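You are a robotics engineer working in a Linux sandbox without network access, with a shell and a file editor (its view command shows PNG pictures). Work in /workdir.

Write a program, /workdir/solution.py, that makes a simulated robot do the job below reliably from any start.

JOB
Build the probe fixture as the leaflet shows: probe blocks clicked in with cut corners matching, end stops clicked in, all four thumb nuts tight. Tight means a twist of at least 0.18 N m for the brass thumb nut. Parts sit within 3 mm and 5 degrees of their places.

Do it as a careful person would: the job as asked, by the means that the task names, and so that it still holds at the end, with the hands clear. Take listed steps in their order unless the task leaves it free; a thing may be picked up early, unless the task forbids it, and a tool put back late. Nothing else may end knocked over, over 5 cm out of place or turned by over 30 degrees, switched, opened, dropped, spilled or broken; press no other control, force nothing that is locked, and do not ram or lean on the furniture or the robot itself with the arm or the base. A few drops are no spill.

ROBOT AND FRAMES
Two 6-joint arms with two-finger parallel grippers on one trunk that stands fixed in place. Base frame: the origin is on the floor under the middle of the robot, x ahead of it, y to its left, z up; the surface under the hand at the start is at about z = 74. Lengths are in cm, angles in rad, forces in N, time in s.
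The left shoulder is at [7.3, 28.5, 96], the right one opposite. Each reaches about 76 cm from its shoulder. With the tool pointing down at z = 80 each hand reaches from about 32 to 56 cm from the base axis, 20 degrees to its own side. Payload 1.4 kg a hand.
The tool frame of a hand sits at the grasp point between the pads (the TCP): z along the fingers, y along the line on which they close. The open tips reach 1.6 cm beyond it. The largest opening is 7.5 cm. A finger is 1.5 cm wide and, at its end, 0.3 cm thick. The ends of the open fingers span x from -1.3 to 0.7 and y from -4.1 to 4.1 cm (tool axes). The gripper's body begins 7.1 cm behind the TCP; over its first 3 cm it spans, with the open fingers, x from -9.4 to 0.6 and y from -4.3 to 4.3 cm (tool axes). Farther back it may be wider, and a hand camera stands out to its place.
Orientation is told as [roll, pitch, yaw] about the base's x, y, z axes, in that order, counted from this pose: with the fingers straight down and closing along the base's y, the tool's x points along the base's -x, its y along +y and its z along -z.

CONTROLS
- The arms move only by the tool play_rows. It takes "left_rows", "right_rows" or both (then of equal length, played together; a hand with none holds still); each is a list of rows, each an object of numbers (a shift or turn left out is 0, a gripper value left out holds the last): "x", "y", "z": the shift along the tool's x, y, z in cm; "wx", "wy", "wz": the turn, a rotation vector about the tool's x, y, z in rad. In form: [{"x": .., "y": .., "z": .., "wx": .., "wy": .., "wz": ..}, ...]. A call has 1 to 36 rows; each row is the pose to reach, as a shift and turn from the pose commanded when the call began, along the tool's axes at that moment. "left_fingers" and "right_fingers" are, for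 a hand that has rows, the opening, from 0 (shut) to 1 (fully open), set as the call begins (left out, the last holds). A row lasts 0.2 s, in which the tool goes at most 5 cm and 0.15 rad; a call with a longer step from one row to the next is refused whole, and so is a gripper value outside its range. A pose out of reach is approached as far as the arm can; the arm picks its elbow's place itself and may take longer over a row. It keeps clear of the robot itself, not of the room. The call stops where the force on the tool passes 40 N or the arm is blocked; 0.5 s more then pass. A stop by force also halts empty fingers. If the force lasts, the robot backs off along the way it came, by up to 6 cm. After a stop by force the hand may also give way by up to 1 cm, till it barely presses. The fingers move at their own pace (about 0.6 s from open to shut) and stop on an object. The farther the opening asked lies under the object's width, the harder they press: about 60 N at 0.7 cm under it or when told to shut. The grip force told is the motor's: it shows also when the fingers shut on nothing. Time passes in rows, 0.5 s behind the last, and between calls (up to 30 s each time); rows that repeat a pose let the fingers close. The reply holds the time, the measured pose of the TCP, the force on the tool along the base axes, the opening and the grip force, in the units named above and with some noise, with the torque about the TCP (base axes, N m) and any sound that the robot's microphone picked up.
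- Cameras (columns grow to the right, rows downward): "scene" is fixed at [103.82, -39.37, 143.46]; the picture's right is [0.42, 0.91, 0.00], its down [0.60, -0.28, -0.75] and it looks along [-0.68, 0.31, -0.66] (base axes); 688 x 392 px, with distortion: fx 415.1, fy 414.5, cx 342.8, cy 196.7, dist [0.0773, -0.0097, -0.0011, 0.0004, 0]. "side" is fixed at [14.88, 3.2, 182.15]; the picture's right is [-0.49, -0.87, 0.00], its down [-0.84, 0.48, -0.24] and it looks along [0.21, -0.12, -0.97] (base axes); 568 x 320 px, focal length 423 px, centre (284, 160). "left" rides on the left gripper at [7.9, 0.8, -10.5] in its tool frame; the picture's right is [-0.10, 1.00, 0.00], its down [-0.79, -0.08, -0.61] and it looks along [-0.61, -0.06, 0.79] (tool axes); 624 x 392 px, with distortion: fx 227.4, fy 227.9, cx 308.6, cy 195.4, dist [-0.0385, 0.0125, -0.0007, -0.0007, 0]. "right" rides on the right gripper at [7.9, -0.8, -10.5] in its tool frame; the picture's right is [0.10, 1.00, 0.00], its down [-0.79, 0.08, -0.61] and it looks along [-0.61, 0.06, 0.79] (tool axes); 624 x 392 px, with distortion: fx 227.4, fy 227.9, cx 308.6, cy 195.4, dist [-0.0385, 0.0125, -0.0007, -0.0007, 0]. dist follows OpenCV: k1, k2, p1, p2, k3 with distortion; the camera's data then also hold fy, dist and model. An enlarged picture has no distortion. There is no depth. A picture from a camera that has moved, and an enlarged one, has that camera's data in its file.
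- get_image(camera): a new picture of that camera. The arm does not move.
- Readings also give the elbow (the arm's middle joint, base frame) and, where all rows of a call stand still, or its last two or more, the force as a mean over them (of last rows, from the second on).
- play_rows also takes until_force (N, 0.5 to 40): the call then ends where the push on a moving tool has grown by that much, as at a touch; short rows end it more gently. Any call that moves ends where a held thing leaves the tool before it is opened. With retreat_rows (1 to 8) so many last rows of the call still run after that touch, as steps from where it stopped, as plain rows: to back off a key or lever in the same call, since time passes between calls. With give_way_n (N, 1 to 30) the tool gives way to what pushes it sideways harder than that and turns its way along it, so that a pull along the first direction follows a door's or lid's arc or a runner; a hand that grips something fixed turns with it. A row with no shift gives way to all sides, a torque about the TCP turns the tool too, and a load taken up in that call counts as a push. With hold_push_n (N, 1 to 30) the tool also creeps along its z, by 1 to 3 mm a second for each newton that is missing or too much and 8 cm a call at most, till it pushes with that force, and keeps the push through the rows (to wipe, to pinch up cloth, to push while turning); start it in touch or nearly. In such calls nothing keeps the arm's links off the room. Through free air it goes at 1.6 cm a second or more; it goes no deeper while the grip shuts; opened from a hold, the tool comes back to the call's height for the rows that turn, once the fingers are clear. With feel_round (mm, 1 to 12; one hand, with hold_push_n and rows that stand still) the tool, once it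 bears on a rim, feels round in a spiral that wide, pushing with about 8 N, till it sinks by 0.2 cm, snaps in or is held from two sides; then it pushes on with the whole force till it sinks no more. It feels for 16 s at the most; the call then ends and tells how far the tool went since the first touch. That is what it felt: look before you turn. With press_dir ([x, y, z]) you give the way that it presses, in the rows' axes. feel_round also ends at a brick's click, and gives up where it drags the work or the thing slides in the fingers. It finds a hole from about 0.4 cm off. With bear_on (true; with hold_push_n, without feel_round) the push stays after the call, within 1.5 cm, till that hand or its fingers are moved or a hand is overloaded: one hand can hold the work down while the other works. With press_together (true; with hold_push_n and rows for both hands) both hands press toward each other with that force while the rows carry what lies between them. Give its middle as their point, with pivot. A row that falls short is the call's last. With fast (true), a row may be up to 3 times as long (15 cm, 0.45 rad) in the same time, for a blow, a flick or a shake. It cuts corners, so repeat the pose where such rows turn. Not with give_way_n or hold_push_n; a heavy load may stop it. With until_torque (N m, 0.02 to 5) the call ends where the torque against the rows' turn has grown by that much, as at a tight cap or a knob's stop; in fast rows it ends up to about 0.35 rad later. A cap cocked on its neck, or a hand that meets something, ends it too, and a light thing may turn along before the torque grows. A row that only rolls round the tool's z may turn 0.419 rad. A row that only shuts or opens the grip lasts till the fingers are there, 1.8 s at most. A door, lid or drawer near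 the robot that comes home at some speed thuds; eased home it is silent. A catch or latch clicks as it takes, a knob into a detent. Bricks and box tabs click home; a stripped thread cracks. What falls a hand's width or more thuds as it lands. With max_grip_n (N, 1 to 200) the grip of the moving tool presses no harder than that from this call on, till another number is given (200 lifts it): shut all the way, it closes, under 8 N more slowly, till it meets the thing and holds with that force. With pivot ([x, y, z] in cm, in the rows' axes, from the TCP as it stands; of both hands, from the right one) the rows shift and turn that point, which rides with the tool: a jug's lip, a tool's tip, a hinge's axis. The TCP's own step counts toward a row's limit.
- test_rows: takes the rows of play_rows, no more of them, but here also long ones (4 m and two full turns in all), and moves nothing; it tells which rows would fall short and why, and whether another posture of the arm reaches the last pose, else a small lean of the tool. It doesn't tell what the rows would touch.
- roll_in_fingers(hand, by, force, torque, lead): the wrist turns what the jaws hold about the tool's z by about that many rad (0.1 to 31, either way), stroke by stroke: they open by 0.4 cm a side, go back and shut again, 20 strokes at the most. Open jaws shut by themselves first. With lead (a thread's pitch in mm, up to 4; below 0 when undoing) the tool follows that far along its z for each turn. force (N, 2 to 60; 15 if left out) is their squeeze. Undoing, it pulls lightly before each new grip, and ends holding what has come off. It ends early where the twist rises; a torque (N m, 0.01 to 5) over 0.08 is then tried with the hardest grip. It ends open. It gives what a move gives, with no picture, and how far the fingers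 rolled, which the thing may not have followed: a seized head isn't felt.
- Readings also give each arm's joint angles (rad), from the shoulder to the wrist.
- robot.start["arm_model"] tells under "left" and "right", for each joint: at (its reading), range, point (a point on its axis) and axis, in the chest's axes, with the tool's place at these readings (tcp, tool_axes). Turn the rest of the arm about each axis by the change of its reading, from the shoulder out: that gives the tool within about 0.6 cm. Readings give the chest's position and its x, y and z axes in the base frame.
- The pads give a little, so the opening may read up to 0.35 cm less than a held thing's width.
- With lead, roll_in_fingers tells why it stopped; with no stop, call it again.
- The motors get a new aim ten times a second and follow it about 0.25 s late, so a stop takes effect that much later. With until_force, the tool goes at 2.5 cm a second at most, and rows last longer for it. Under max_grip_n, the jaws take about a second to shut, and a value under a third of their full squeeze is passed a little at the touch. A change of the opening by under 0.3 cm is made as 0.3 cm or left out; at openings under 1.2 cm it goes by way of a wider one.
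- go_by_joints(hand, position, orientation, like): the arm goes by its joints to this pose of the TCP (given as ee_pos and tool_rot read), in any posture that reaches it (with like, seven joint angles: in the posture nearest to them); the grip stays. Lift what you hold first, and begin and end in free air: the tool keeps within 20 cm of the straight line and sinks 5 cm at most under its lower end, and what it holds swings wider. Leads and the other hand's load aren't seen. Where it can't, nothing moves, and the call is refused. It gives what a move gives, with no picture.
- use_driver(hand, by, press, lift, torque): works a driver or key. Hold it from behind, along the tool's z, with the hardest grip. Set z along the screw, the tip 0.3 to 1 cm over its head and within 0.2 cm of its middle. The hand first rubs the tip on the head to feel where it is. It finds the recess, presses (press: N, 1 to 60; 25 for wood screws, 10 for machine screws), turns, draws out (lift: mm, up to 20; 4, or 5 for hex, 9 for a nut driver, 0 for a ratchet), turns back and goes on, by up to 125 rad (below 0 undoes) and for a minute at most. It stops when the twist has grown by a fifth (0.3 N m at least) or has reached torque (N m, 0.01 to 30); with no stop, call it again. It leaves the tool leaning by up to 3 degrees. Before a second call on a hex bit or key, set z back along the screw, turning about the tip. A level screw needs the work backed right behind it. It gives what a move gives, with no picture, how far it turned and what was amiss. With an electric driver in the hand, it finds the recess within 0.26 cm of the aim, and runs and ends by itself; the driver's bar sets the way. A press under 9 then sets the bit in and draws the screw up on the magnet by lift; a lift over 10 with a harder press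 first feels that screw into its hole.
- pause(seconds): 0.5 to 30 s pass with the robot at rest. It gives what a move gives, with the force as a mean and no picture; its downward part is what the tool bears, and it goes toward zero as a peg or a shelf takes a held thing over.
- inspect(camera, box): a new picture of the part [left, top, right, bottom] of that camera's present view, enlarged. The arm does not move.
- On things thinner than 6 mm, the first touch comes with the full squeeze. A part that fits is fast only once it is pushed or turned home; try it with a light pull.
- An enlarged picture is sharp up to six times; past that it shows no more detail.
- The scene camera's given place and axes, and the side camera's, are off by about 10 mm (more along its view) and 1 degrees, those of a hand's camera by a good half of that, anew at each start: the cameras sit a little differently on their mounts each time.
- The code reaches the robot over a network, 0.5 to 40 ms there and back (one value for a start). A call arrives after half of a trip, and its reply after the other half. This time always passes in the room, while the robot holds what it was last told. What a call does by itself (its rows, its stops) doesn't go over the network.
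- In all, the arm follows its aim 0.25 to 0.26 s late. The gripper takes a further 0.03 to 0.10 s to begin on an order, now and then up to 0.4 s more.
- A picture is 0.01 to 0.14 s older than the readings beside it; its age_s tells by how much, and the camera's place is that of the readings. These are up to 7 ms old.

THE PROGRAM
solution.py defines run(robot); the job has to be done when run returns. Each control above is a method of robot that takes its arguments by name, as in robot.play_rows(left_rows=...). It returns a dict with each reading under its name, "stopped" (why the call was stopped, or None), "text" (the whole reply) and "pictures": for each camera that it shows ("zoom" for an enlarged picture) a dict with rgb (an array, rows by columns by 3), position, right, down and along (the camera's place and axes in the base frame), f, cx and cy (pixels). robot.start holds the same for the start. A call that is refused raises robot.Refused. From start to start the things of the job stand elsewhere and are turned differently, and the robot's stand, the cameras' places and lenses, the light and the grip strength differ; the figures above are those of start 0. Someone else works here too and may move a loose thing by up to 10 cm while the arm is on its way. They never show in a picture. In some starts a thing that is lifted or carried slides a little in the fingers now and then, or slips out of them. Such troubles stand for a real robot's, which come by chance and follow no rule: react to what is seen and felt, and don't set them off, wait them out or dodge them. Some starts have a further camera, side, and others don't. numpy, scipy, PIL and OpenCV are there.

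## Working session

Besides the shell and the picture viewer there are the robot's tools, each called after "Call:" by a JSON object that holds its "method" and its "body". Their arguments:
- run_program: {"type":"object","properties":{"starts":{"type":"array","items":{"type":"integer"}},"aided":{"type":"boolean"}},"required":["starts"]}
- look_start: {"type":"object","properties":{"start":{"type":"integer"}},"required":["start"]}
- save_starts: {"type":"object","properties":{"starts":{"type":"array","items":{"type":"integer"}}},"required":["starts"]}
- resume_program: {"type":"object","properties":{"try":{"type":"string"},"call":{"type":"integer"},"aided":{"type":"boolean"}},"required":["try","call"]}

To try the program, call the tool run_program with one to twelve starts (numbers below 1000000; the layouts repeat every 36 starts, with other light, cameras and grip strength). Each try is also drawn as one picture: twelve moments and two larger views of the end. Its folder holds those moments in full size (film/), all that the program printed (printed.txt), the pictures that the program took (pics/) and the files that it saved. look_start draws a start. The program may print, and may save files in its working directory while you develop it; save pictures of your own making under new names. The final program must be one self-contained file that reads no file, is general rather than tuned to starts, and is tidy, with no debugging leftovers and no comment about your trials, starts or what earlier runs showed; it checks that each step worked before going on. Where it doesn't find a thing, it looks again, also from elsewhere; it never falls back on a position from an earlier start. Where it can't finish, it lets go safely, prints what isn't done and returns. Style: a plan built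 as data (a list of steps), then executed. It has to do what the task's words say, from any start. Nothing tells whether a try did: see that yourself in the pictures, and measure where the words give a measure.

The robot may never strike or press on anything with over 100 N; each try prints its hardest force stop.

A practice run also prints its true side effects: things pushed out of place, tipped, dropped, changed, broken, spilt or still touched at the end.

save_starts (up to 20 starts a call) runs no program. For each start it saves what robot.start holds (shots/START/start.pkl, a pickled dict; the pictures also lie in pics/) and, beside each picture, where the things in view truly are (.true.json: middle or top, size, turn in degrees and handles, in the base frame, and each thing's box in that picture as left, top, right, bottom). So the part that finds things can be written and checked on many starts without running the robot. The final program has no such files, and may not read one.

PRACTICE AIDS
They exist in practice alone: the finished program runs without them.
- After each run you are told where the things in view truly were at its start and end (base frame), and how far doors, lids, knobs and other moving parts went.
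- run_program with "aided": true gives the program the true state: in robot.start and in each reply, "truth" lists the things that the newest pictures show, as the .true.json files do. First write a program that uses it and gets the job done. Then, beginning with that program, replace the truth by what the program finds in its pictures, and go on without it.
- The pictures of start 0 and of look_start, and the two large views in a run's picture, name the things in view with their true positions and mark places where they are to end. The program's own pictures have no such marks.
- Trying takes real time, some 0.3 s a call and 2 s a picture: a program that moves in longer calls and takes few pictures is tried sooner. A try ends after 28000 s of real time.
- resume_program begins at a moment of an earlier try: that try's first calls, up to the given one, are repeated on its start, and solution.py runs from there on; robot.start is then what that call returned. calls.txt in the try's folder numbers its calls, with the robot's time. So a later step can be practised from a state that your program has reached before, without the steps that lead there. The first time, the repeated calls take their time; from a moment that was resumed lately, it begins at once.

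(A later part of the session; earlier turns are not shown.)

```bash
cd /workdir && wc -l src/*.py && cat src/a_geometry.py src/d_arm.py
```

```text
   177 src/a_geometry.py
    66 src/b_shapes.py
   274 src/c_vision.py
   357 src/d_arm.py
   102 src/e_room.py
   169 src/f_board.py
   330 src/g_parts.py
   323 src/h_cell.py
   156 src/i_grasps.py
   355 src/j_skills.py
    81 src/k_plan.py
  2390 total
"""Builds the probe fixture: probe blocks, springs, floating plate, thumb nuts, end stops.

All work is done in the frame of the fixture's base board: origin on the table under the board's
middle, x away from the robot, y to its left, z up; lengths in cm.  Each arm calibrates itself
against the board with its hand camera, finds the parts by fitting their shapes to pictures, and
plans grasps (with regrasps on the table where needed) against a height map of the workplace.
"""
import contextlib
import copy
import functools
import itertools
import math
import re
from dataclasses import dataclass, field, replace

import cv2
import numpy as np
from scipy.spatial import ConvexHull
from scipy.spatial.transform import Rotation

cv2.setNumThreads(1)

# ---------------------------------------------------------------- geometry

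UP = np.array([0.0, 0.0, 1.0])
TOOL_DOWN = np.diag([-1.0, 1.0, -1.0])
DEG = math.pi / 180


class Trouble(Exception):
    """A step did not work out; it may be tried again."""


def norm(v):
    return np.linalg.norm(v, axis=-1)


def unit(v):
    v = np.asarray(v, float)
    return v / (norm(v)[..., None] + 1e-12)


def rot(v):
    return cv2.Rodrigues(np.asarray(v, float).reshape(3, 1))[0]


def rotvec(R):
    return Rotation.from_matrix(R).as_rotvec()


def axis_rot(axis, angle):
    """Rotation about a coordinate axis (0, 1, 2); the angle may be an array."""
    angle = np.asarray(angle, float)
    i, j = (axis + 1) % 3, (axis + 2) % 3
    R = np.zeros(angle.shape + (3, 3))
    R[..., axis, axis] = 1
    R[..., i, i] = R[..., j, j] = np.cos(angle)
    R[..., j, i] = np.sin(angle)
    R[..., i, j] = -R[..., j, i]
    return R


def rot_x(angle):
    return axis_rot(0, angle)


def rot_y(angle):
    return axis_rot(1, angle)


def rot_z(angle):
    return axis_rot(2, angle)


def pose(R=None, p=(0.0, 0.0, 0.0)):
    R, p = np.eye(3) if R is None else np.asarray(R), np.asarray(p, float)
    T = np.zeros(np.broadcast_shapes(R.shape[:-2], p.shape[:-1]) + (4, 4))
    T[..., :3, :3], T[..., :3, 3], T[..., 3, 3] = R, p, 1
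    return T


def shift(x=0.0, y=0.0, z=0.0):
    return pose(None, (x, y, z))


def inv(T):
    Rt = np.swapaxes(T[..., :3, :3], -1, -2)
    return pose(Rt, -(Rt @ T[..., :3, 3:])[..., 0])


def apply(T, points):
    points = np.asarray(points, float)
    if T.ndim > 2:
        return points @ np.swapaxes(T[..., :3, :3], -1, -2) + T[..., None, :3, 3]
    return points @ T[:3, :3].T + T[:3, 3]


def motion(x):
    """The pose for a shift and a rotation vector."""
    return pose(rot(x[3:]), x[:3])


def six(T):
    """The shift and rotation vector of a pose."""
    return np.r_[T[:3, 3], rotvec(T[:3, :3])]


def about(point, R):
    """The motion that turns by R about a point."""
    return pose(R, point - (R @ np.asarray(point, float)))


def turn_between(a, b):
    """The smallest rotation that takes direction a to direction b."""
    a, b = unit(a), unit(b)
    return rot(unit(np.cross(a, b)) * math.acos(np.clip(a @ b, -1, 1)))


def tilt_of(T):
    return math.acos(np.clip(T[2, 2], -1, 1))


def yaw_of(T):
    return math.atan2(T[1, 0], T[0, 0])


def box(size_x, size_y, z0, z1, at=(0.0, 0.0)):
    corners = ((-1, -1), (1, -1), (1, 1), (-1, 1))
    return np.array([[at[0] + a * size_x / 2, at[1] + b * size_y / 2, z] for z in (z0, z1) for a, b in corners])


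def keyed(size_x, size_y, cut, z0, z1, at=(0.0, 0.0)):
    """A box whose two upright edges on the +x side are cut off."""
    x, y = size_x / 2, size_y / 2
    return np.array([[at[0] + a, at[1] + side * b, z] for z in (z0, z1) for side in (-1, 1)
                     for a, b in ((-x, y), (x - cut, y), (x, y - cut))])


def ring(radius, z, at=(0.0, 0.0), n=32):
    t = np.arange(n) * 2 * math.pi / n
    return np.c_[at[0] + radius * np.cos(t), at[1] + radius * np.sin(t), np.full(n, z)]


def cylinder(radius, z0, z1, at=(0.0, 0.0), n=32):
    return np.r_[ring(radius, z0, at, n), ring(radius, z1, at, n)]


class Hull:
    """The planes, sharp edges and evenly spread surface points of a convex solid."""
    known = {}

    @classmethod
    def of(cls, solid):
        key = solid.tobytes()
        return cls.known.get(key) or cls.known.setdefault(key, cls(solid))

    def __init__(self, solid):
        hull = ConvexHull(solid)
        self.planes = np.unique(hull.equations.round(6), axis=0)
        i, k = np.nonzero(((hull.equations[:, None, :3] * hull.equations[hull.neighbors, :3]).sum(-1) < 0.5)
                          & (hull.neighbors > np.arange(len(hull.neighbors))[:, None]))
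        self.edges = solid[np.stack([hull.simplices[i, (k + 1) % 3], hull.simplices[i, (k + 2) % 3]], 1)]
        self.sides = np.stack([hull.equations[i], hull.equations[hull.neighbors[i, k]]], 1)
        a, b, c = np.swapaxes(solid[hull.simplices], 0, 1)
        areas = np.cumsum(norm(np.cross(b - a, c - a))) / 2
        n = np.arange(1500)
        facet = np.searchsorted(areas, (n + 0.5) / len(n) * areas[-1])
        u, v = np.sqrt(n * 0.7548777 % 1)[:, None], (n * 0.5698403 % 1)[:, None]
        self.points = (1 - u) * a[facet] + u * (1 - v) * b[facet] + u * v * c[facet]
        self.normals = hull.equations[facet, :3] * areas[-1] / len(n)

    def hides(self, eye, points, grow=-0.015):
        """Whether the solid lies between the eye and each of the points."""
        a = points @ self.planes[:, :3].T + self.planes[:, 3] - grow
        b = self.planes[:, :3] @ eye + self.planes[:, 3] - grow
        t = a / np.where(a == b, 1e-9, a - b)
        return np.where(a > 0, np.where(b > 0, 2, t), 0).max(-1) < np.where((a <= 0) & (b > 0), t, 1).min(-1)

# ---------------------------------------------------------------- the arms

SHOULDER, UPPER_ARM, FOREARM, FOREARM_BEND, WRIST_LINK = 2.0, 26.4, 25.224, 0.24017, 7.39
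WRIST_TO_TCP = np.array([4.40, 0.0, 16.64])
REAL_JOINTS = [0, 1, 3, 4, 5, 6]
FRICTION = np.array([0.15, 0.33, 0.2, 0.2, 0.27, 0.27]) * DEG
STIFFNESS = np.array([80.0, 80.0, 80.0, 10.0, 10.0, 10.0])  # of the joints' springs, N m per rad
MAX_OPENING = 7.5
PAD = np.array([-0.05, 0.0, 0.95])  # the middle of a finger's end, in the tool's frame
ROW_KEYS = ("x", "y", "z", "wx", "wy", "wz")


def forward(q, side):
    """Tool pose, joint places and joint axes in the arm's own frame; q may hold many postures."""
    q = np.asarray(q, float)
    plane = rot_z(side * q[..., 0])
    pitch = np.cumsum(q[..., 1:4], -1)
    shoulder = SHOULDER * plane[..., 0]
    elbow = shoulder + UPPER_ARM * (plane @ rot_y(pitch[..., 0]))[..., 2]
    wrist = elbow + FOREARM * (plane @ rot_y(pitch[..., 1] - FOREARM_BEND))[..., 2]
    link = plane @ rot_y(pitch[..., 2])
    centre = wrist + WRIST_LINK * link[..., 2]
    hand = link @ rot_x(side * (q[..., 4] - math.pi / 2))
    R = hand @ rot_z(side * q[..., 5])
    places = np.stack([0 * shoulder, shoulder, elbow, wrist, centre, centre], -2)
    axes = np.stack([side * plane[..., 2]] + [plane[..., 1]] * 3 + [side * hand[..., 0], side * hand[..., 2]], -2)
    return pose(R, centre + R @ WRIST_TO_TCP), places, axes


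def inverse(T, side):
    """Joint angles for tool poses in the arm's own frame; NaN where out of reach."""
    R = T[..., :3, :3]
    centre = T[..., :3, 3] - R @ WRIST_TO_TCP
    heading = np.arctan2(centre[..., 1], centre[..., 0])
    local = rot_z(-heading) @ R
    swing = -np.arcsin(np.clip(local[..., 1, 2], -1, 1))
    pitch = np.arctan2(local[..., 0, 2], local[..., 2, 2]) % (2 * math.pi)
    rest = rot_x(-swing) @ rot_y(-pitch) @ local
    out = norm(centre[..., :2]) - SHOULDER - WRIST_LINK * np.sin(pitch)
    up = centre[..., 2] - WRIST_LINK * np.cos(pitch)
    cosine = (out ** 2 + up ** 2 - UPPER_ARM ** 2 - FOREARM ** 2) / (2 * UPPER_ARM * FOREARM)
    bend = np.arccos(np.where(np.abs(cosine) < 1, cosine, np.nan))
    lean = np.arctan2(out, up) - np.arctan2(FOREARM * np.sin(bend), UPPER_ARM + FOREARM * np.cos(bend))
    elbow = bend + FOREARM_BEND
    return np.stack([side * heading, lean, elbow, pitch - lean - elbow, side * swing + math.pi / 2,
                     side * np.arctan2(rest[..., 1, 0], rest[..., 0, 0])], -1)


def gravity_torques(T, places, axes):
    """Rough joint torques (N m) of the links' weight."""
    hand = T[..., :3, 3] + T[..., :3, :3] @ np.array([-3.8, 0.0, -11.7])
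    middles = (places[..., 1:4, :] + places[..., 2:5, :]) / 2
    links = [(1.2, middles[..., 0, :], 2), (1.0, middles[..., 1, :], 3), (0.45, middles[..., 2, :], 4), (1.2, hand, 6)]
    torque = np.zeros(axes.shape[:-1])
    for mass, middle, borne_by in links:
        lever = middle[..., None, :] - places[..., :borne_by, :]
        torque[..., :borne_by] += 0.098 * mass * np.cross(axes[..., :borne_by, :], -lever)[..., 2]
    return torque


def twists(frame):
    """Matrix that turns a small motion in a frame's own axes into the same motion in the outer ones."""
    R, p = frame[..., :3, :3], frame[..., :3, 3]
    turn = np.concatenate([np.cross(p[..., None], R, axis=-2), R], -2)
    return np.concatenate([np.concatenate([R, 0 * R], -2), turn], -1)


def softened(information, scatter):
    """The information that is left of a measurement with this much scatter on top."""
    return np.linalg.solve(np.eye(6) + information @ scatter, information)


class ArmModel:
    """Turns joint readings into true poses, and learns how from sights of the board and the fingertips."""

    MOUNT, EYE, OFFSET, SAG, PLAY = (slice(6 * i, 6 * i + 6) for i in range(5))
    SPREAD = np.r_[3.0, 3.0, 1.5, 0.6 * DEG, 1.0 * DEG, 6 * DEG,
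                   0.5, 0.5, 0.9, 0.6 * DEG, 0.6 * DEG, 0.6 * DEG,
                   np.array([1e-3, 0.7, 0.7, 2.5, 2.5, 2.5]) * DEG,
                   np.array([1e-3, 0.05, 0.1, 0.25, 0.4, 0.2]) * DEG,
                   np.array([1e-3, 1e-3, 1e-3, 0.2, 0.15, 0.15]) * DEG]
    SCATTER = np.diag(np.square([0.04, 0.04, 0.04, 0.1 * DEG, 0.1 * DEG, 0.1 * DEG]))
    FINGER_SCATTER = np.diag(np.square([0.02, 0.02, 0.03, 0.2 * DEG, 0.5 * DEG, 0.2 * DEG]))

    def __init__(self, side, mount, eye):
        self.side, self.told_mount, self.told_eye = side, mount, eye
        self.sights, self.fingers = [], []
        self.covariance = np.diag(self.SPREAD ** 2)
        self.set(np.zeros(30))

    def set(self, x):
        self.x = x
        self.mount, self.eye = self.told_mount @ motion(x[self.MOUNT]), self.told_eye @ motion(x[self.EYE])

    def bend(self, q):
        torque = gravity_torques(*forward(q, self.side))
        return self.x[self.OFFSET] + self.x[self.SAG] * torque + self.x[self.PLAY] * np.tanh(torque / 0.08)

    def tool(self, q):
        return self.mount @ forward(q + self.bend(q), self.side)[0]

    def joints(self, T):
        """The readings at which the tool truly is at T."""
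        q = inverse(inv(self.mount) @ T, self.side)
        return q - self.bend(q - self.x[self.OFFSET])

    def camera_slopes(self, q):
        """Camera poses, and how each parameter moves them (about the board's origin, in its axes)."""
        torque = gravity_torques(*forward(q, self.side))
        T, places, axes = forward(q + self.bend(q), self.side)
        camera = self.mount @ T @ self.eye
        axes = axes @ self.mount[:3, :3].T
        joint = np.swapaxes(np.concatenate([np.cross(apply(self.mount, places), axes), axes], -1), -1, -2)
        blocks = [np.broadcast_to(twists(self.mount), joint.shape), twists(camera), joint,
                  joint * torque[..., None, :], joint * np.tanh(torque / 0.08)[..., None, :]]
        return camera, np.concatenate(blocks, -1)

    def doubt(self, q):
        """Covariance of the board's pose as it will appear to the camera at q."""
        J = self.camera_slopes(q)[1]
        return J @ self.covariance @ J.T + self.SCATTER

    def add_sight(self, q, camera, information):
        self.sights.append((q, camera, softened(information, self.SCATTER)))
        del self.sights[12:-60]
        self.learn()

    def add_fingers(self, fit):
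        """Takes in the tool's pose as fitted in the camera's frame."""
        self.fingers.append(fit)
        self.learn()

    def learn(self):
        for _ in range(3):
            A, b = np.diag(self.SPREAD ** -2), -self.x / self.SPREAD ** 2
            if self.sights:
                q, seen, weight = (np.array(column) for column in zip(*self.sights))
                camera, J = self.camera_slopes(q)
                E = camera @ inv(seen)
                error = np.c_[E[:, :3, 3], rotvec(E[:, :3, :3])]
                misfit = np.einsum("ni,nij,nj->n", error, weight, error)
                JW = np.swapaxes(J, 1, 2) @ weight / (1 + misfit / (12 + 2 * np.median(misfit)))[:, None, None]
                A, b = A + (JW @ J).sum(0), b - (JW @ error[..., None]).sum(0)[:, 0]
            for fit in self.fingers:
                J, weight = twists(self.eye), softened(fit.information, self.FINGER_SCATTER)
                A[self.EYE, self.EYE] += J.T @ weight @ J
                b[self.EYE] -= J.T @ weight @ six(self.eye @ fit.T)
            self.covariance = np.linalg.inv(A)
            self.set(self.x + self.covariance @ b)


def eased(steps):
    """Fractions of a way, one a row, that start and end gently; no step exceeds 1 / steps."""
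    if steps <= 0.3:
        return np.ones(1)
    n = int(math.ceil(1.25 * steps + 1.5))
    while True:
        t = (np.arange(n) + 0.5) / n
        speed = np.minimum(1, np.minimum(t * n / 1.6, (1 - t) * n / 2.6))
        if speed.max() / speed.sum() * steps <= 1:
            return np.cumsum(speed) / speed.sum()
        n += 1


class Arm:
    """One arm with its gripper and camera.  Poses are true ones, in the board's frame."""

    def __init__(self, robot, name, world_from_base):
        self.robot, self.name, self.side = robot, name, 1 if name == "right" else -1
        start = robot.start
        layout = start["arm_model"][name]
        self.root = shift(*(np.array(start["chest position"]) + [*layout["point"][0][:2], layout["point"][1][2]]))
        self.limits = np.array(layout["range"])[REAL_JOINTS]
        self.take(start)
        self.lens = {k: v for k, v in start["pictures"][name].items() if k != "rgb"}
        self.frame = np.array(start["pictures"][name]["rgb"].shape[1::-1])
        eye = inv(self.root @ self.read) @ camera_pose(self.lens)
        self.model = ArmModel(self.side, world_from_base @ self.root, eye)
        self.aim = self.read
        self.correction = np.eye(4)
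        self.latched, self.pushing, self.lag = False, 0.0, np.zeros(3)
        self.held = self.hand = self.grip_view = None   # the part in the fingers, its pose in the tool's frame, its picture

    def take(self, reply):
        """Stores a reply's readings."""
        self.reply = reply
        roll, pitch, yaw = reply[self.name + "_tool_rot"]
        R = rot_z(yaw) @ rot_y(pitch) @ rot_x(roll) @ TOOL_DOWN
        self.read = inv(self.root) @ pose(R, reply[self.name + "_ee_pos"])
        q, coarse = inverse(self.read, self.side), np.array(reply[self.name + "_joint angles"])[REAL_JOINTS]
        self.q = q if np.abs(q - coarse).max() < 0.02 else coarse
        self.width = reply[self.name + "_gripper_width"]
        self.force = np.array(reply.get(self.name + "_mean force", reply[self.name + "_force"]))

    @property
    def tool(self):
        return self.correction @ self.model.tool(self.q)

    @property
    def camera(self):
        return self.tool @ self.model.eye

    @property
    def load(self):
        return None if self.held is None else apply(self.hand, self.held.kind.points)

    def joints(self, T):
        return self.model.joints(inv(self.correction) @ T)

    def slack(self, q):
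        """How far postures stay from the joints' ends and from the stretched elbow; below 0 if unusable."""
        slack = np.minimum((q - self.limits[:, 0]).min(-1), (self.limits[:, 1] - q).min(-1))
        return np.nan_to_num(np.minimum(slack, (q[..., 2] - FOREARM_BEND - 0.1) / 2), nan=-1.0)

    def call(self, control, **arguments):
        """Uses one of the robot's controls, and listens for a catch that snaps shut or pops open."""
        reply = getattr(self.robot, control)(**arguments)
        for sound in re.findall("snap|pop", reply["text"]):
            log("heard", sound)
            self.latched = sound == "snap"
        return reply

    def play(self, aims, opening=None, **options):
        """Sends the motors through these aims, a row or more each.  Returns why it stopped, if it did."""
        way = []
        for before, T in zip([self.aim, *aims], aims):
            step = six(inv(before) @ T)
            n = int(max(norm(step[:3]) / 4.8, norm(step[3:]) / 0.145)) + 1
            way += [before @ motion(step * (k + 1) / n) for k in range(n)]
        if opening is not None:
            options[self.name + "_fingers"] = float(np.clip(opening / MAX_OPENING, 0, 1))
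        for first in range(0, len(way), 36):
            part = way[first:first + 36]
            rows = [dict(zip(ROW_KEYS, six(inv(self.aim) @ T).round(5).tolist())) for T in part]
            self.take(self.call("play_rows", **{self.name + "_rows": rows}, **options))
            self.aim = part[-1]
            stopped = self.reply["stopped"] or ("out of reach" if "out of reach" in self.reply["text"] else None)
            if stopped:
                log("stopped", stopped, re.findall("as the arm can.*", self.reply["text"]))
                self.relax()
                return stopped
        return None

    def relax(self):
        """Makes the pose that the arm has its aim, so that it presses on nothing."""
        self.aim, self.pushing, name = self.read, 0.0, self.name
        self.take(self.call("go_by_joints", hand=name, position=self.reply[name + "_ee_pos"],
                            orientation=self.reply[name + "_tool_rot"], like=self.reply[name + "_joint angles"]))

    def grip(self, opening, rows=1, **options):
        self.play([self.aim] * rows, opening, **options)

    def lead_for(self, q, force, point):
        """How far the joints' aims must lie beyond q for the tool to exert a force (N) at a point."""
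        _, places, axes = forward(q + self.model.bend(q), self.side)
        mount = self.correction @ self.model.mount
        moments = np.cross(np.expand_dims(point, -2) - apply(mount, places), force) / 100
        return (axes @ mount[:3, :3].T * moments).sum(-1) / STIFFNESS

    def strain(self, q, rows, hold):
        """Moves the joints' aims straight to q, wherever the joints themselves are held."""
        now = inverse(self.aim, self.side)
        now = np.where(np.isfinite(now), now, self.q)
        way = np.linspace(now, q, int(max(rows, np.abs(q - now).sum() / 0.05 + 1)) + 1)[1:]
        return self.play(forward([*way, *[q] * hold], self.side)[0])

    def bearing(self, q, push=0.0):
        """The joints' lead with which the tool bears its load and pushes it down with so many newtons."""
        middle, weight = (PAD, 0.0) if self.held is None else (apply(self.hand, self.held.kind.middle), self.held.kind.weight)
        T = self.correction @ self.model.tool(q)
        return self.lead_for(q, UP * (weight - push), T[..., :3, 3] + T[..., :3, :3] @ middle)

    def push(self, force):
        """Pushes straight down from where the tool stands."""
        self.pushing = force
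        return self.strain(self.q + self.bearing(self.q, force), 2, 1)

    def aims_through(self, postures, speed=1.0, push=0.0):
        """Timed aims that take the joints through the postures; they lead each joint by its friction."""
        way = np.array([self.q, *postures])
        fine = np.concatenate([np.linspace(a, b, 8, endpoint=False) for a, b in zip(way, way[1:])] + [way[-1:]])
        T = forward(fine, self.side)[0]
        steps = inv(T[:-1]) @ T[1:]
        cost = np.maximum(norm(steps[:, :3, 3]) / 3.9, norm(rotvec(steps[:, :3, :3])) / 0.12) / speed
        total = np.r_[0, np.cumsum(cost + 1e-9)]
        marks = eased(total[-1]) * total[-1]
        rows = np.stack([np.interp(marks, total, column) for column in fine.T], -1)
        lead = np.nan_to_num(inverse(self.aim, self.side) - self.q) - self.bearing(self.q, self.pushing)
        lead, self.pushing = np.clip(lead, -4 * FRICTION, 4 * FRICTION), push
        bound, aims = np.maximum(FRICTION, np.abs(lead)), []
        low, high = np.where(lead < 0, -bound, -FRICTION), np.where(lead > 0, bound, FRICTION)
        for row, step in zip(rows, np.diff(rows, axis=0, prepend=self.q[None])):
            fade = np.exp(-np.abs(step).max() / 0.15)
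            low, high = -FRICTION + (low + FRICTION) * fade, FRICTION + (high - FRICTION) * fade
            lead = np.clip(lead + 5 * step, low, high)
            aims.append(row + lead)
        return forward(np.array(aims) + self.bearing(rows, push), self.side)[0]

    def line(self, T, start=None):
        """Postures along the straight way of the tool to T."""
        start = self.tool if start is None else start
        way = six(inv(start) @ T)
        n = int(max(norm(way[:3]) / 1.5, norm(way[3:]) / 0.1)) + 1
        return self.joints(np.array([start @ motion(way * (k + 1) / n) for k in range(n)]))

    def follow(self, postures, speed=1.0, push=0.0, **options):
        if (self.slack(np.array(postures)) < 0).any():
            raise Trouble("the way is out of reach")
        self.lag = np.zeros(3)
        return self.play(self.aims_through(postures, speed, push), **options)

    def rise(self, height, speed=0.6):
        """Lifts the tool straight up, or as far as the arm reaches."""
        way = self.line(shift(z=height) @ self.tool)
        way = way[np.cumprod(self.slack(way) > 0.005) > 0]
        if len(way):
            self.follow(way, speed)

    def miss(self, T, point=PAD):
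        """How far a point of the tool is from where the pose T has it."""
        return apply(self.tool, point) - apply(T, point)

    def step_to(self, T, point=PAD):
        """A short, slow move to T, aimed off by what a point of the tool has missed by in the steps before."""
        q = self.joints(shift(*-self.lag) @ T)
        if self.slack(q) < 0:
            raise Trouble("the way is out of reach")
        if self.strain(q + self.bearing(q), 5, 0):
            raise Trouble(f"the {self.name} arm was stopped on its way")
        miss = self.miss(T, point)
        self.lag, self.pushing = np.clip(self.lag + 0.6 * miss, -0.3, 0.3), 0.0
        return miss

    def look(self, points=None, border=6.0, max_zoom=6.0):
        """A picture from the hand camera, enlarged to the points (the whole view if left out)."""
        low, high = np.zeros(2), self.frame.astype(float)
        if points is not None:
            c = apply(inv(self.camera), points)
            xy = np.clip(c[:, :2] / np.maximum(c[:, 2:], 1.0), -1.6, 1.6)
            r2 = (xy ** 2).sum(1, keepdims=True)
            xy = xy * (1 + self.lens["dist"][0] * r2 + self.lens["dist"][1] * r2 ** 2)
            uv = xy * self.lens["f"] + [self.lens["cx"], self.lens["cy"]]
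            a, b = np.clip(uv.min(0) - border, low, high), np.clip(uv.max(0) + border, low, high)
            half = np.maximum((b - a) / 2, self.frame / max_zoom / 2.4)
            middle = np.clip((a + b) / 2, half, high - half)
            low, high = middle - half, middle + half
        data = self.call("inspect", camera=self.name, box=[round(float(v), 1) for v in (*low, *high)])["pictures"]["zoom"]
        pic = Picture(data, self.camera)
        pic.paint([apply(self.tool, solid) for solid in gripper_solids(self.width)],
                  pic.f * (0.008 if self.model.fingers else 0.09), pic.hidden)
        return pic


    def look_at(self, point, span=7):
        """A close-up of the square of this width around a point."""
        return self.look(point + box(span - 2, span - 2, -2, 2)).closeup(point, span)
```

```bash
cd /workdir && cat src/h_cell.py
```

```text
# ---------------------------------------------------------------- the cell: both arms and all that is known

CLUTTER = 3.3   # the height of loose parts
TABLE = np.stack(np.meshgrid(np.arange(-23, 28, 2.0), np.arange(-63, 54, 2.0), [1.0]), -1).reshape(-1, 3)
FINE_TABLE = np.stack(np.meshgrid(np.arange(-24, 29, 0.4), np.arange(-64, 54, 0.4), [0.0]), -1)[:, :, 0]
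TILE = np.array([0.6, 0.37])    # half the size of a survey picture, in focal lengths


def bump(points, middle, spread):
    return np.exp(-0.5 * (norm(points[..., :2] - np.asarray(middle)[:2]) / spread) ** 2)


class Cell:
    def __init__(self, robot):
        self.rng = np.random.default_rng(0)
        pics = [Picture(straightened(data), camera_pose(data)) for data in robot.start["pictures"].values()]
        board = spot(pics, "board", TABLE_HEIGHT + BOARD_TOP, BOARD_PATTERN, (48, 4), (18, 18), SMALL_TURNS[3:-3])
        from_base = inv(shift(z=TABLE_HEIGHT) @ board)
        self.arms = [Arm(robot, name, from_base) for name in ("left", "right")]
        self.out = list(self.arms)
        self.base = Thing("base", BASE, np.eye(4), marks=BASE_MARKS, fixed=True)
        self.leaflet = Thing("leaflet", [box(8, 50, 0, 31, (4, 0))], pose(rot_y(LEAFLET_LEAN), (11.5, 0, 0)), False)
        self.clutter = Thing("clutter", [box(60, 130, 0, CLUTTER)], np.eye(4), False)
        self.trunk = Thing("trunk", [box(34, 89, 70, 86.5)], from_base, False)
        self.things = [self.base, self.leaflet, self.trunk,
                       Thing("surroundings", [box(20, 140, 0, 16, (40, 0)), box(90, 10, 0, 80, (0, -72))], np.eye(4), False)]
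        self.forget_views()
        self.hints, self.mishaps = [], []

    def forget_views(self):
        self.wides, self.views, self.seen = [], [], np.zeros(len(TABLE))

    def parts(self, kind):
        return [thing for thing in self.things if isinstance(thing, Part) and thing.kind is kind]

    def missing(self, kinds):
        return [kind for kind in kinds if len(self.parts(kind)) < kind.count]

    def others(self, part):
        return [thing for thing in self.things if thing is not part]

    def named(self, name):
        return next((thing for thing in self.things if thing.name == name), None)

    # ---- moving about

    def bring_out(self, arm):
        for other in [other for other in self.out if other is not arm]:
            self.park(other)
        self.out = [arm]

    def go(self, arm, T, opening=None):
        """Takes an arm over the loose parts to a pose, with the other arm out of its way."""
        self.bring_out(arm)
        arm.correction = np.eye(4)
        way = route(arm, self.others(arm.held) + [self.clutter], T, round(max(arm.width, opening or 0), 1), arm.load)
        if arm.follow(way, 1.0 if arm.held is None else 0.75, opening=opening):
            raise Trouble(f"the {arm.name} arm was stopped on its way")
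        if not norm((inv(arm.read) @ arm.aim)[:3, 3]) < 1.5:
            log("RESYNC", six(inv(arm.read) @ arm.aim))
            arm.relax()

    def go_to_best(self, options):
        """Takes an open hand to the best pose that it can get to.  The options hold a worth, an arm and a pose."""
        for option in sorted(options, key=lambda option: -option[0]):
            try:
                self.go(option[1], option[2], MAX_OPENING)
                return option
            except Trouble:
                continue
        raise Trouble("there is no place to look from")

    def park(self, arm):
        T = arm.model.mount @ pose(tool_turn(-arm.side * 0.45), (27, -arm.side * 12, 100 - arm.root[2, 3]))
        arm.correction = np.eye(4)
        arm.follow(route(arm, self.things + [self.clutter], T, round(arm.width, 1)))
        self.out.remove(arm)

    def free_spots(self, part):
        """A few places on the table, at several distances from the arms, where a part can be rested."""
        points = TABLE * [1, 1, 0.3]
        room = np.min([thing.distance(points) - (0 if thing.name in GROUNDS or isinstance(thing, Part) else 9)
                       for thing in self.others(part)] + [points[:, 0] + 24], 0) - norm(part.kind.corners[:, :2]).max()
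        away = np.array([norm((points - arm.model.mount[:3, 3])[:, :2]) for arm in self.arms])
        costs = np.array([np.abs(away[1] - 33), np.abs(away[1] - 44), np.abs(away[0] - 38), np.abs(away.max(0) - 38)])
        costs = costs + 0.05 * norm(points - part.middle) + 2 * np.maximum(6 - room, 0) + np.where(room > 3, 0, np.inf)
        return np.unique(points[costs.argmin(1)[np.isfinite(costs.min(1))]] * [1, 1, 0], axis=0)

    # ---- knowing where the arm and the parts are

    def calibrate(self, arm):
        """Lets an arm learn its camera's place from its fingers, and its joints' errors from the board."""
        self.bring_out(arm)
        self.wides += calibrate(arm, self.things + [self.clutter], self.rng, 8)[:4]
        for turn in (0.0, 0.5, -0.5, 1.0):
            with contextlib.suppress(Trouble):
                self.go(arm, arm.model.mount @ pose(tool_turn(turn), (36, -arm.side * 8, 86 - arm.root[2, 3])))
            for opening in (MAX_OPENING, 2.4):
                arm.grip(opening, 2)
                sight_fingers(arm)
            arm.grip(MAX_OPENING)
            if len(arm.model.fingers) >= 2:
                return
        raise Trouble(f"the {arm.name} fingers could not be seen")

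    def sight(self, arm):
        """Corrects the arm's pose by the fixed things that its camera shows.  Returns the picture."""
        pic = arm.look()
        if arm.held:
            arm.held.T = arm.tool @ arm.hand
        marked = [thing for thing in self.things if thing.fixed and thing.marks]
        locate(arm, arm.q, pic, marked, self.things)
        pics_out([pic], "sight", [apply(t.T, m[0]) for t in marked for m in t.marks])
        arm.correction = pic.T @ inv(arm.model.tool(arm.q) @ arm.model.eye)
        if arm.held:
            arm.held.T = arm.tool @ arm.hand
        return pic

    def see(self, arm, part, prior, reach, pic=None):
        """Refits a part's pose, within `reach` of where it is taken to be, in a picture.  False if it isn't there."""
        before = part.T
        if part.kind is PLATES:
            pic = arm.look()
            T, fit = refit(part, [pic], self.things, prior, reach / 2)
            found, fill = fit.matched > 0.55 and fit.count > 60, 1
        else:
            pic = pic or arm.look_at(part.middle)
            T, fit, fill = track(part.kind, pic, part.T, self.others(part), prior, reach)
            found = fill > 0.5 and fit.matched > 0.3
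        log("see", part.name, six(inv(before) @ T) * [10, 10, 10, 57, 57, 57], f"m {fit.matched:.2f} n {fit.count} fill {fill:.2f}")
        pics_out([pic], f"see {fit.matched:.2f} {fill:.2f}", [apply(T, s) for s in part.solids])
        if found:
            part.T = T
        return found

    def look_from(self, point, part, steepness, merit):
        """Takes a camera to a free place, near a point, whose direction has the best merit.  Returns the arm."""
        options, probes = [], point + box(1.6, 1.6, -0.5, -0.5)[:4]
        for arm in self.arms:
            tools, q = viewpoints(arm, self.things + [self.clutter], point, 16, 25, self.rng, 1.5, lean=0.6, steepness=steepness)
            if len(tools):
                eyes = (tools @ arm.model.eye)[:, :3, 3]
                hidden = np.zeros((len(probes), len(eyes)), bool)
                for thing in (thing for thing in self.others(part) if thing.solid):
                    ends, starts = apply(inv(thing.T), eyes), apply(inv(thing.T), probes)
                    for solid in thing.solids:
                        hidden |= [Hull.of(solid).hides(start, ends) for start in starts]
                worth = merit(unit(eyes - point)) - 3 * hidden.mean(0) - 0.25 * np.abs(q - arm.q).max(-1) - (arm not in self.out)
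                options += [(worth[k], arm, tools[k]) for k in np.argsort(-worth)[:3]]
        arm = self.go_to_best(options)[1]
        self.sight(arm)
        return arm

    def close_look(self, kinds, point, part=None):
        """Looks at a point from two sides.  Returns the part that is there, if there is one of these kinds."""
        pics, ways = [], [UP]
        for steepness in ((0.7, 0.95), (0.55, 0.9)):
            arm = self.look_from(point, part, steepness, lambda way: 3 * np.minimum(norm(way - ways[-1]), 0.5 * len(ways)))
            pics.append(arm.look_at(point, 9))
            ways.append(unit(arm.camera[:3, 3] - point))
        return identify(kinds, pics, point, self.others(part), 0.36)

    def examine(self, part):
        """Makes sure of how a loose part lies, and of a block's cut corners."""
        if part.kind is PLATES:
            return
        if not part.sure:
            found = self.close_look(next(kinds for kinds in LOOKS if part.kind in kinds), part.middle, part)
            if not found or found.kind is not part.kind:
                self.lose(part, found)
            if part.keyed:
                found.T = min((found.T, found.T @ pose(rot_z(math.pi))), key=lambda T: -T[:3, 0] @ part.T[:3, 0])
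            part.T, part.sure = found.T, True
        if part.kind in BLOCKS and not part.keyed:
            self.read_key(part)

    def read_key(self, part):
        """Turns a block's pose so that its x points to the cut corners."""
        tray, evidence, ways = self.named("tray"), 0.0, [UP]
        pocket = apply(inv(tray.T), part.T[:3, 3]) if tray else np.zeros(3)
        if min(norm(pocket - [8.25, y, 0.8]) for y in TRAY_COLUMNS) < 0.6:
            evidence = part.T[:3, 0] @ tray.T[:3, 0]
        upright = part.T[2, 2] > 0.7
        while abs(evidence) < 0.55 and len(ways) < 5:
            def merit(way):
                local = way @ part.T[:3, :3]
                return 2 * np.abs(local[:, 0] * local[:, 1]) - 6 * np.abs(local[:, 2] - 0.3 * upright) \
                    + np.min([norm(way - w) for w in ways], 0)

            arm = self.look_from(part.middle, part, (0.3, 0.75 if upright else 1), merit)
            ways.append(unit(arm.camera[:3, 3] - part.middle))
            more = key_evidence(part, arm.look_at(part.middle), self.others(part))
            if more is None:
                self.lose(part)
            evidence += more
            log("key", part.name, ways[-1] @ part.T[:3, :3], round(evidence, 2))
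        part.T, part.keyed = part.T @ pose(rot_z(math.pi * (evidence < 0))), True
        log("keyed", part.name, round(yaw_of(part.T) / DEG), part.T[2, :3])

    # ---- searching the table

    def in_view(self, cameras, aims):
        """Which places of the table pictures around these aims would show from these camera poses."""
        c, aims = apply(inv(cameras), TABLE), (inv(cameras) @ np.r_[aims, 1])[..., None, :3]
        xy = c[..., :2] / np.maximum(c[..., 2:], 1.0)
        middle = np.maximum(aims[..., :2] / aims[..., 2:], [-9, TILE[1] - 0.84])
        way = cameras[..., None, :3, 3] - TABLE
        shown = (np.abs(xy - middle) < TILE * 0.88).all(-1) & (xy[..., 1] < -0.13) & (unit(way)[..., 2] > 0.62) & (norm(way) < 44)
        hull, back = Hull.of(self.leaflet.solids[0]), inv(self.leaflet.T)
        for k in np.ndindex(cameras.shape[:-2]) if self.leaflet.solid else ():
            shown[k][shown[k]] = ~hull.hides(apply(back, cameras[k][:3, 3]), apply(back, TABLE[shown[k]]), 1.0)
        return shown

    def scan(self, likely):
        """Takes a wide and a near view of as many likely places of the table, not seen so far, as it can."""
        wanted, options = likely * 0.3 ** self.seen * ((TABLE[:, 0] < 14) | (np.abs(TABLE[:, 1]) > 18)), []
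        for aim in TABLE[self.rng.choice(len(TABLE), 8, p=wanted ** 2 / (wanted ** 2).sum())]:
            for arm in (arm for arm in self.arms if aim[1] * arm.side < 12):
                tools, q = viewpoints(arm, self.things + [self.clutter], aim, 27, 36, self.rng, band=(-0.55, -0.4))
                if len(tools):
                    effort = 5 + np.abs(q[:50] - arm.q).max(-1) + 4 * (arm not in self.out)
                    worth = self.in_view(tools[:50] @ arm.model.eye, aim) @ wanted / effort
                    options.append((worth.max(), arm, tools[worth.argmax()], aim))
        if not options:
            return
        _, arm, _, aim = self.go_to_best(options)
        self.wides.append(self.sight(arm))
        self.seen += self.in_view(arm.camera, aim)
        c = apply(inv(arm.camera), aim)
        self.views.append(arm.look(apply(arm.camera, 30 * box(*2 * TILE, 1, 1, c[:2] / c[2])), 0))
        pics_out(self.views[-1:], "scan")

    def find_flat(self, thing, height, pattern, middle, span, yaws):
        """Adds a thing that lies flat on the table, if the wide views show it."""
        thing.T = spot(self.wides, "dark", height, pattern, middle, span, yaws)
        thing.T, fit = refit(thing, self.wides, self.things + [thing], prior_of(thing.T, 1.0, 0.005, 0.0003, 0.1), 0.5)
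        if fit.matched > 0.5 and fit.count > 150:
            self.things.append(thing)

    def likeliest(self, kinds):
        """The place where the near views best show these kinds' colours with nothing known to account for it."""
        grid = FINE_TABLE + 1.2 * UP
        for thing in (thing for thing in self.things if thing.name in GROUNDS):
            corner = thing.solids[0].max(0)
            over = (np.abs(apply(inv(thing.T), FINE_TABLE)[..., :2]) < corner[:2]).all(-1)
            grid[over, 2] = np.maximum(grid[over, 2], thing.T[2, 3] + corner[2] + 1.2)
        total, count = np.zeros((2,) + grid.shape[:2], np.float32)
        for pic in self.views:
            uv, grow = pic.project(grid), 0.35 * pic.f / pic.T[2, 3]
            value = np.max([pic.channel(kind.colour.replace("wire", "distant wire")) * (1 - decoys(pic, kind, self.things, grow))
                            for kind in kinds], 0) * (1 - pic.explained)
            seen = pic.inside(uv, 4) & (sample(pic.hidden, uv) == 0) & (pic.depth(grid) > 4)
            total, count = total + sample(value, uv) * seen, count + seen
        heat = cv2.blur(total, (5, 5)) / (cv2.blur(count, (5, 5)) + 0.3)
        log("heat", kinds[0].name, round(float(heat.max()), 2), grid[np.unravel_index(heat.argmax(), heat.shape)])
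        return grid[np.unravel_index(heat.argmax(), heat.shape)] if heat.max() > 0.3 else None

    def gather(self):
        """Adds the things that the views show and that aren't known yet."""
        if not self.named("tray"):
            self.find_flat(Thing("tray", TRAY, marks=TRAY_MARKS, fixed=True), TRAY_TOP, TRAY_PATTERN, (0, -28), (12, 12), SMALL_TURNS)
        if self.missing([PLATES]):
            self.find_flat(Part(PLATES.name, PLATE, marks=PLATE_MARKS, kind=PLATES), PLATE_TOP, PLATE_PATTERN,
                           (-2, 32), (20, 20), np.arange(0, 180, 5) * DEG)
        for kinds in LOOKS:
            for _ in range(14):
                point = self.likeliest(kinds) if self.missing(kinds) else None
                if point is None:
                    break
                pics = [pic for pic in self.views if pic.inside(pic.project(point), 2 * pic.f / pic.T[2, 3])
                        and not sample(pic.hidden, pic.project(point[None]))[0]]
                pics = [pic.closeup(point, 8) for pic in sorted(pics, key=lambda pic: norm(pic.T[:3, 3] - point))[:2]]
                part = (identify(kinds, pics, point, self.things, 0.5) if pics else None) or self.close_look(kinds, point)
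                if part and all(norm(part.middle - other.middle) > 1.2 for kind in kinds for other in self.parts(kind)):
                    self.things.append(part)
                for pic in self.views:
                    pic.paint([point + box(1.6, 1.6, -0.6, 0.6)] + (part.placed() if part else []), 0.35 * pic.f / pic.T[2, 3], pic.explained)

    def search(self, kinds, scans):
        """Looks over the table, first around the hints, till no part of these kinds is missing."""
        x, y = TABLE[:, 0], TABLE[:, 1]
        likely = 0.05 + ((y > -54) & (y < 16)) * any(kind is not PLATES for kind in kinds) \
            + 0.7 * ((y > 20) & (y < 44) & (np.abs(x) < 14)) * (PLATES in kinds) + sum(6 * bump(TABLE, hint, 6) for hint in self.hints)
        for _ in range(scans):
            if not self.missing(kinds):
                self.hints = []
                return
            self.scan(likely)
            if self.leaflet.solid:
                self.gather()

    def survey(self):
        """Calibrates both arms, then finds the leaflet's stand, the tray and all the parts."""
        left, right = self.arms
        self.calibrate(left)
        right.model.told_mount = left.model.mount @ inv(left.root) @ right.root
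        right.model.learn()
        self.calibrate(right)
        self.trunk.T = right.model.mount @ inv(right.root)
        kinds = BLOCKS + [SPRINGS, NUTS, STOPS, PLATES]
        self.search(kinds, 8)
        self.leaflet.solids, self.leaflet.T, self.leaflet.solid = [LEAFLET], find_leaflet(self.wides), True
        log("leaflet", self.leaflet.T[:3, 3], yaw_of(self.leaflet.T) / DEG)
        self.gather()
        self.search(kinds, 14)

    def lose(self, part, found=None):
        """Gives up what is known of a part, so that it is sought again."""
        self.things = self.others(part) + [found] * (found is not None)
        self.hints.append(part.middle)
        self.forget_views()
        raise Trouble(f"the {part.name} is not where it was")

    def loose(self, kind):
        """The parts of a kind that are still to be fitted, sought if none is known that promises to be taken."""
        if all(part.fixed or part.failures > 2 for part in self.parts(kind)):
            self.search([kind], 16)
        parts = [part for part in self.parts(kind) if not part.fixed]
        if not parts:
            raise Trouble(f"no {kind.name} was found")
        return parts
```

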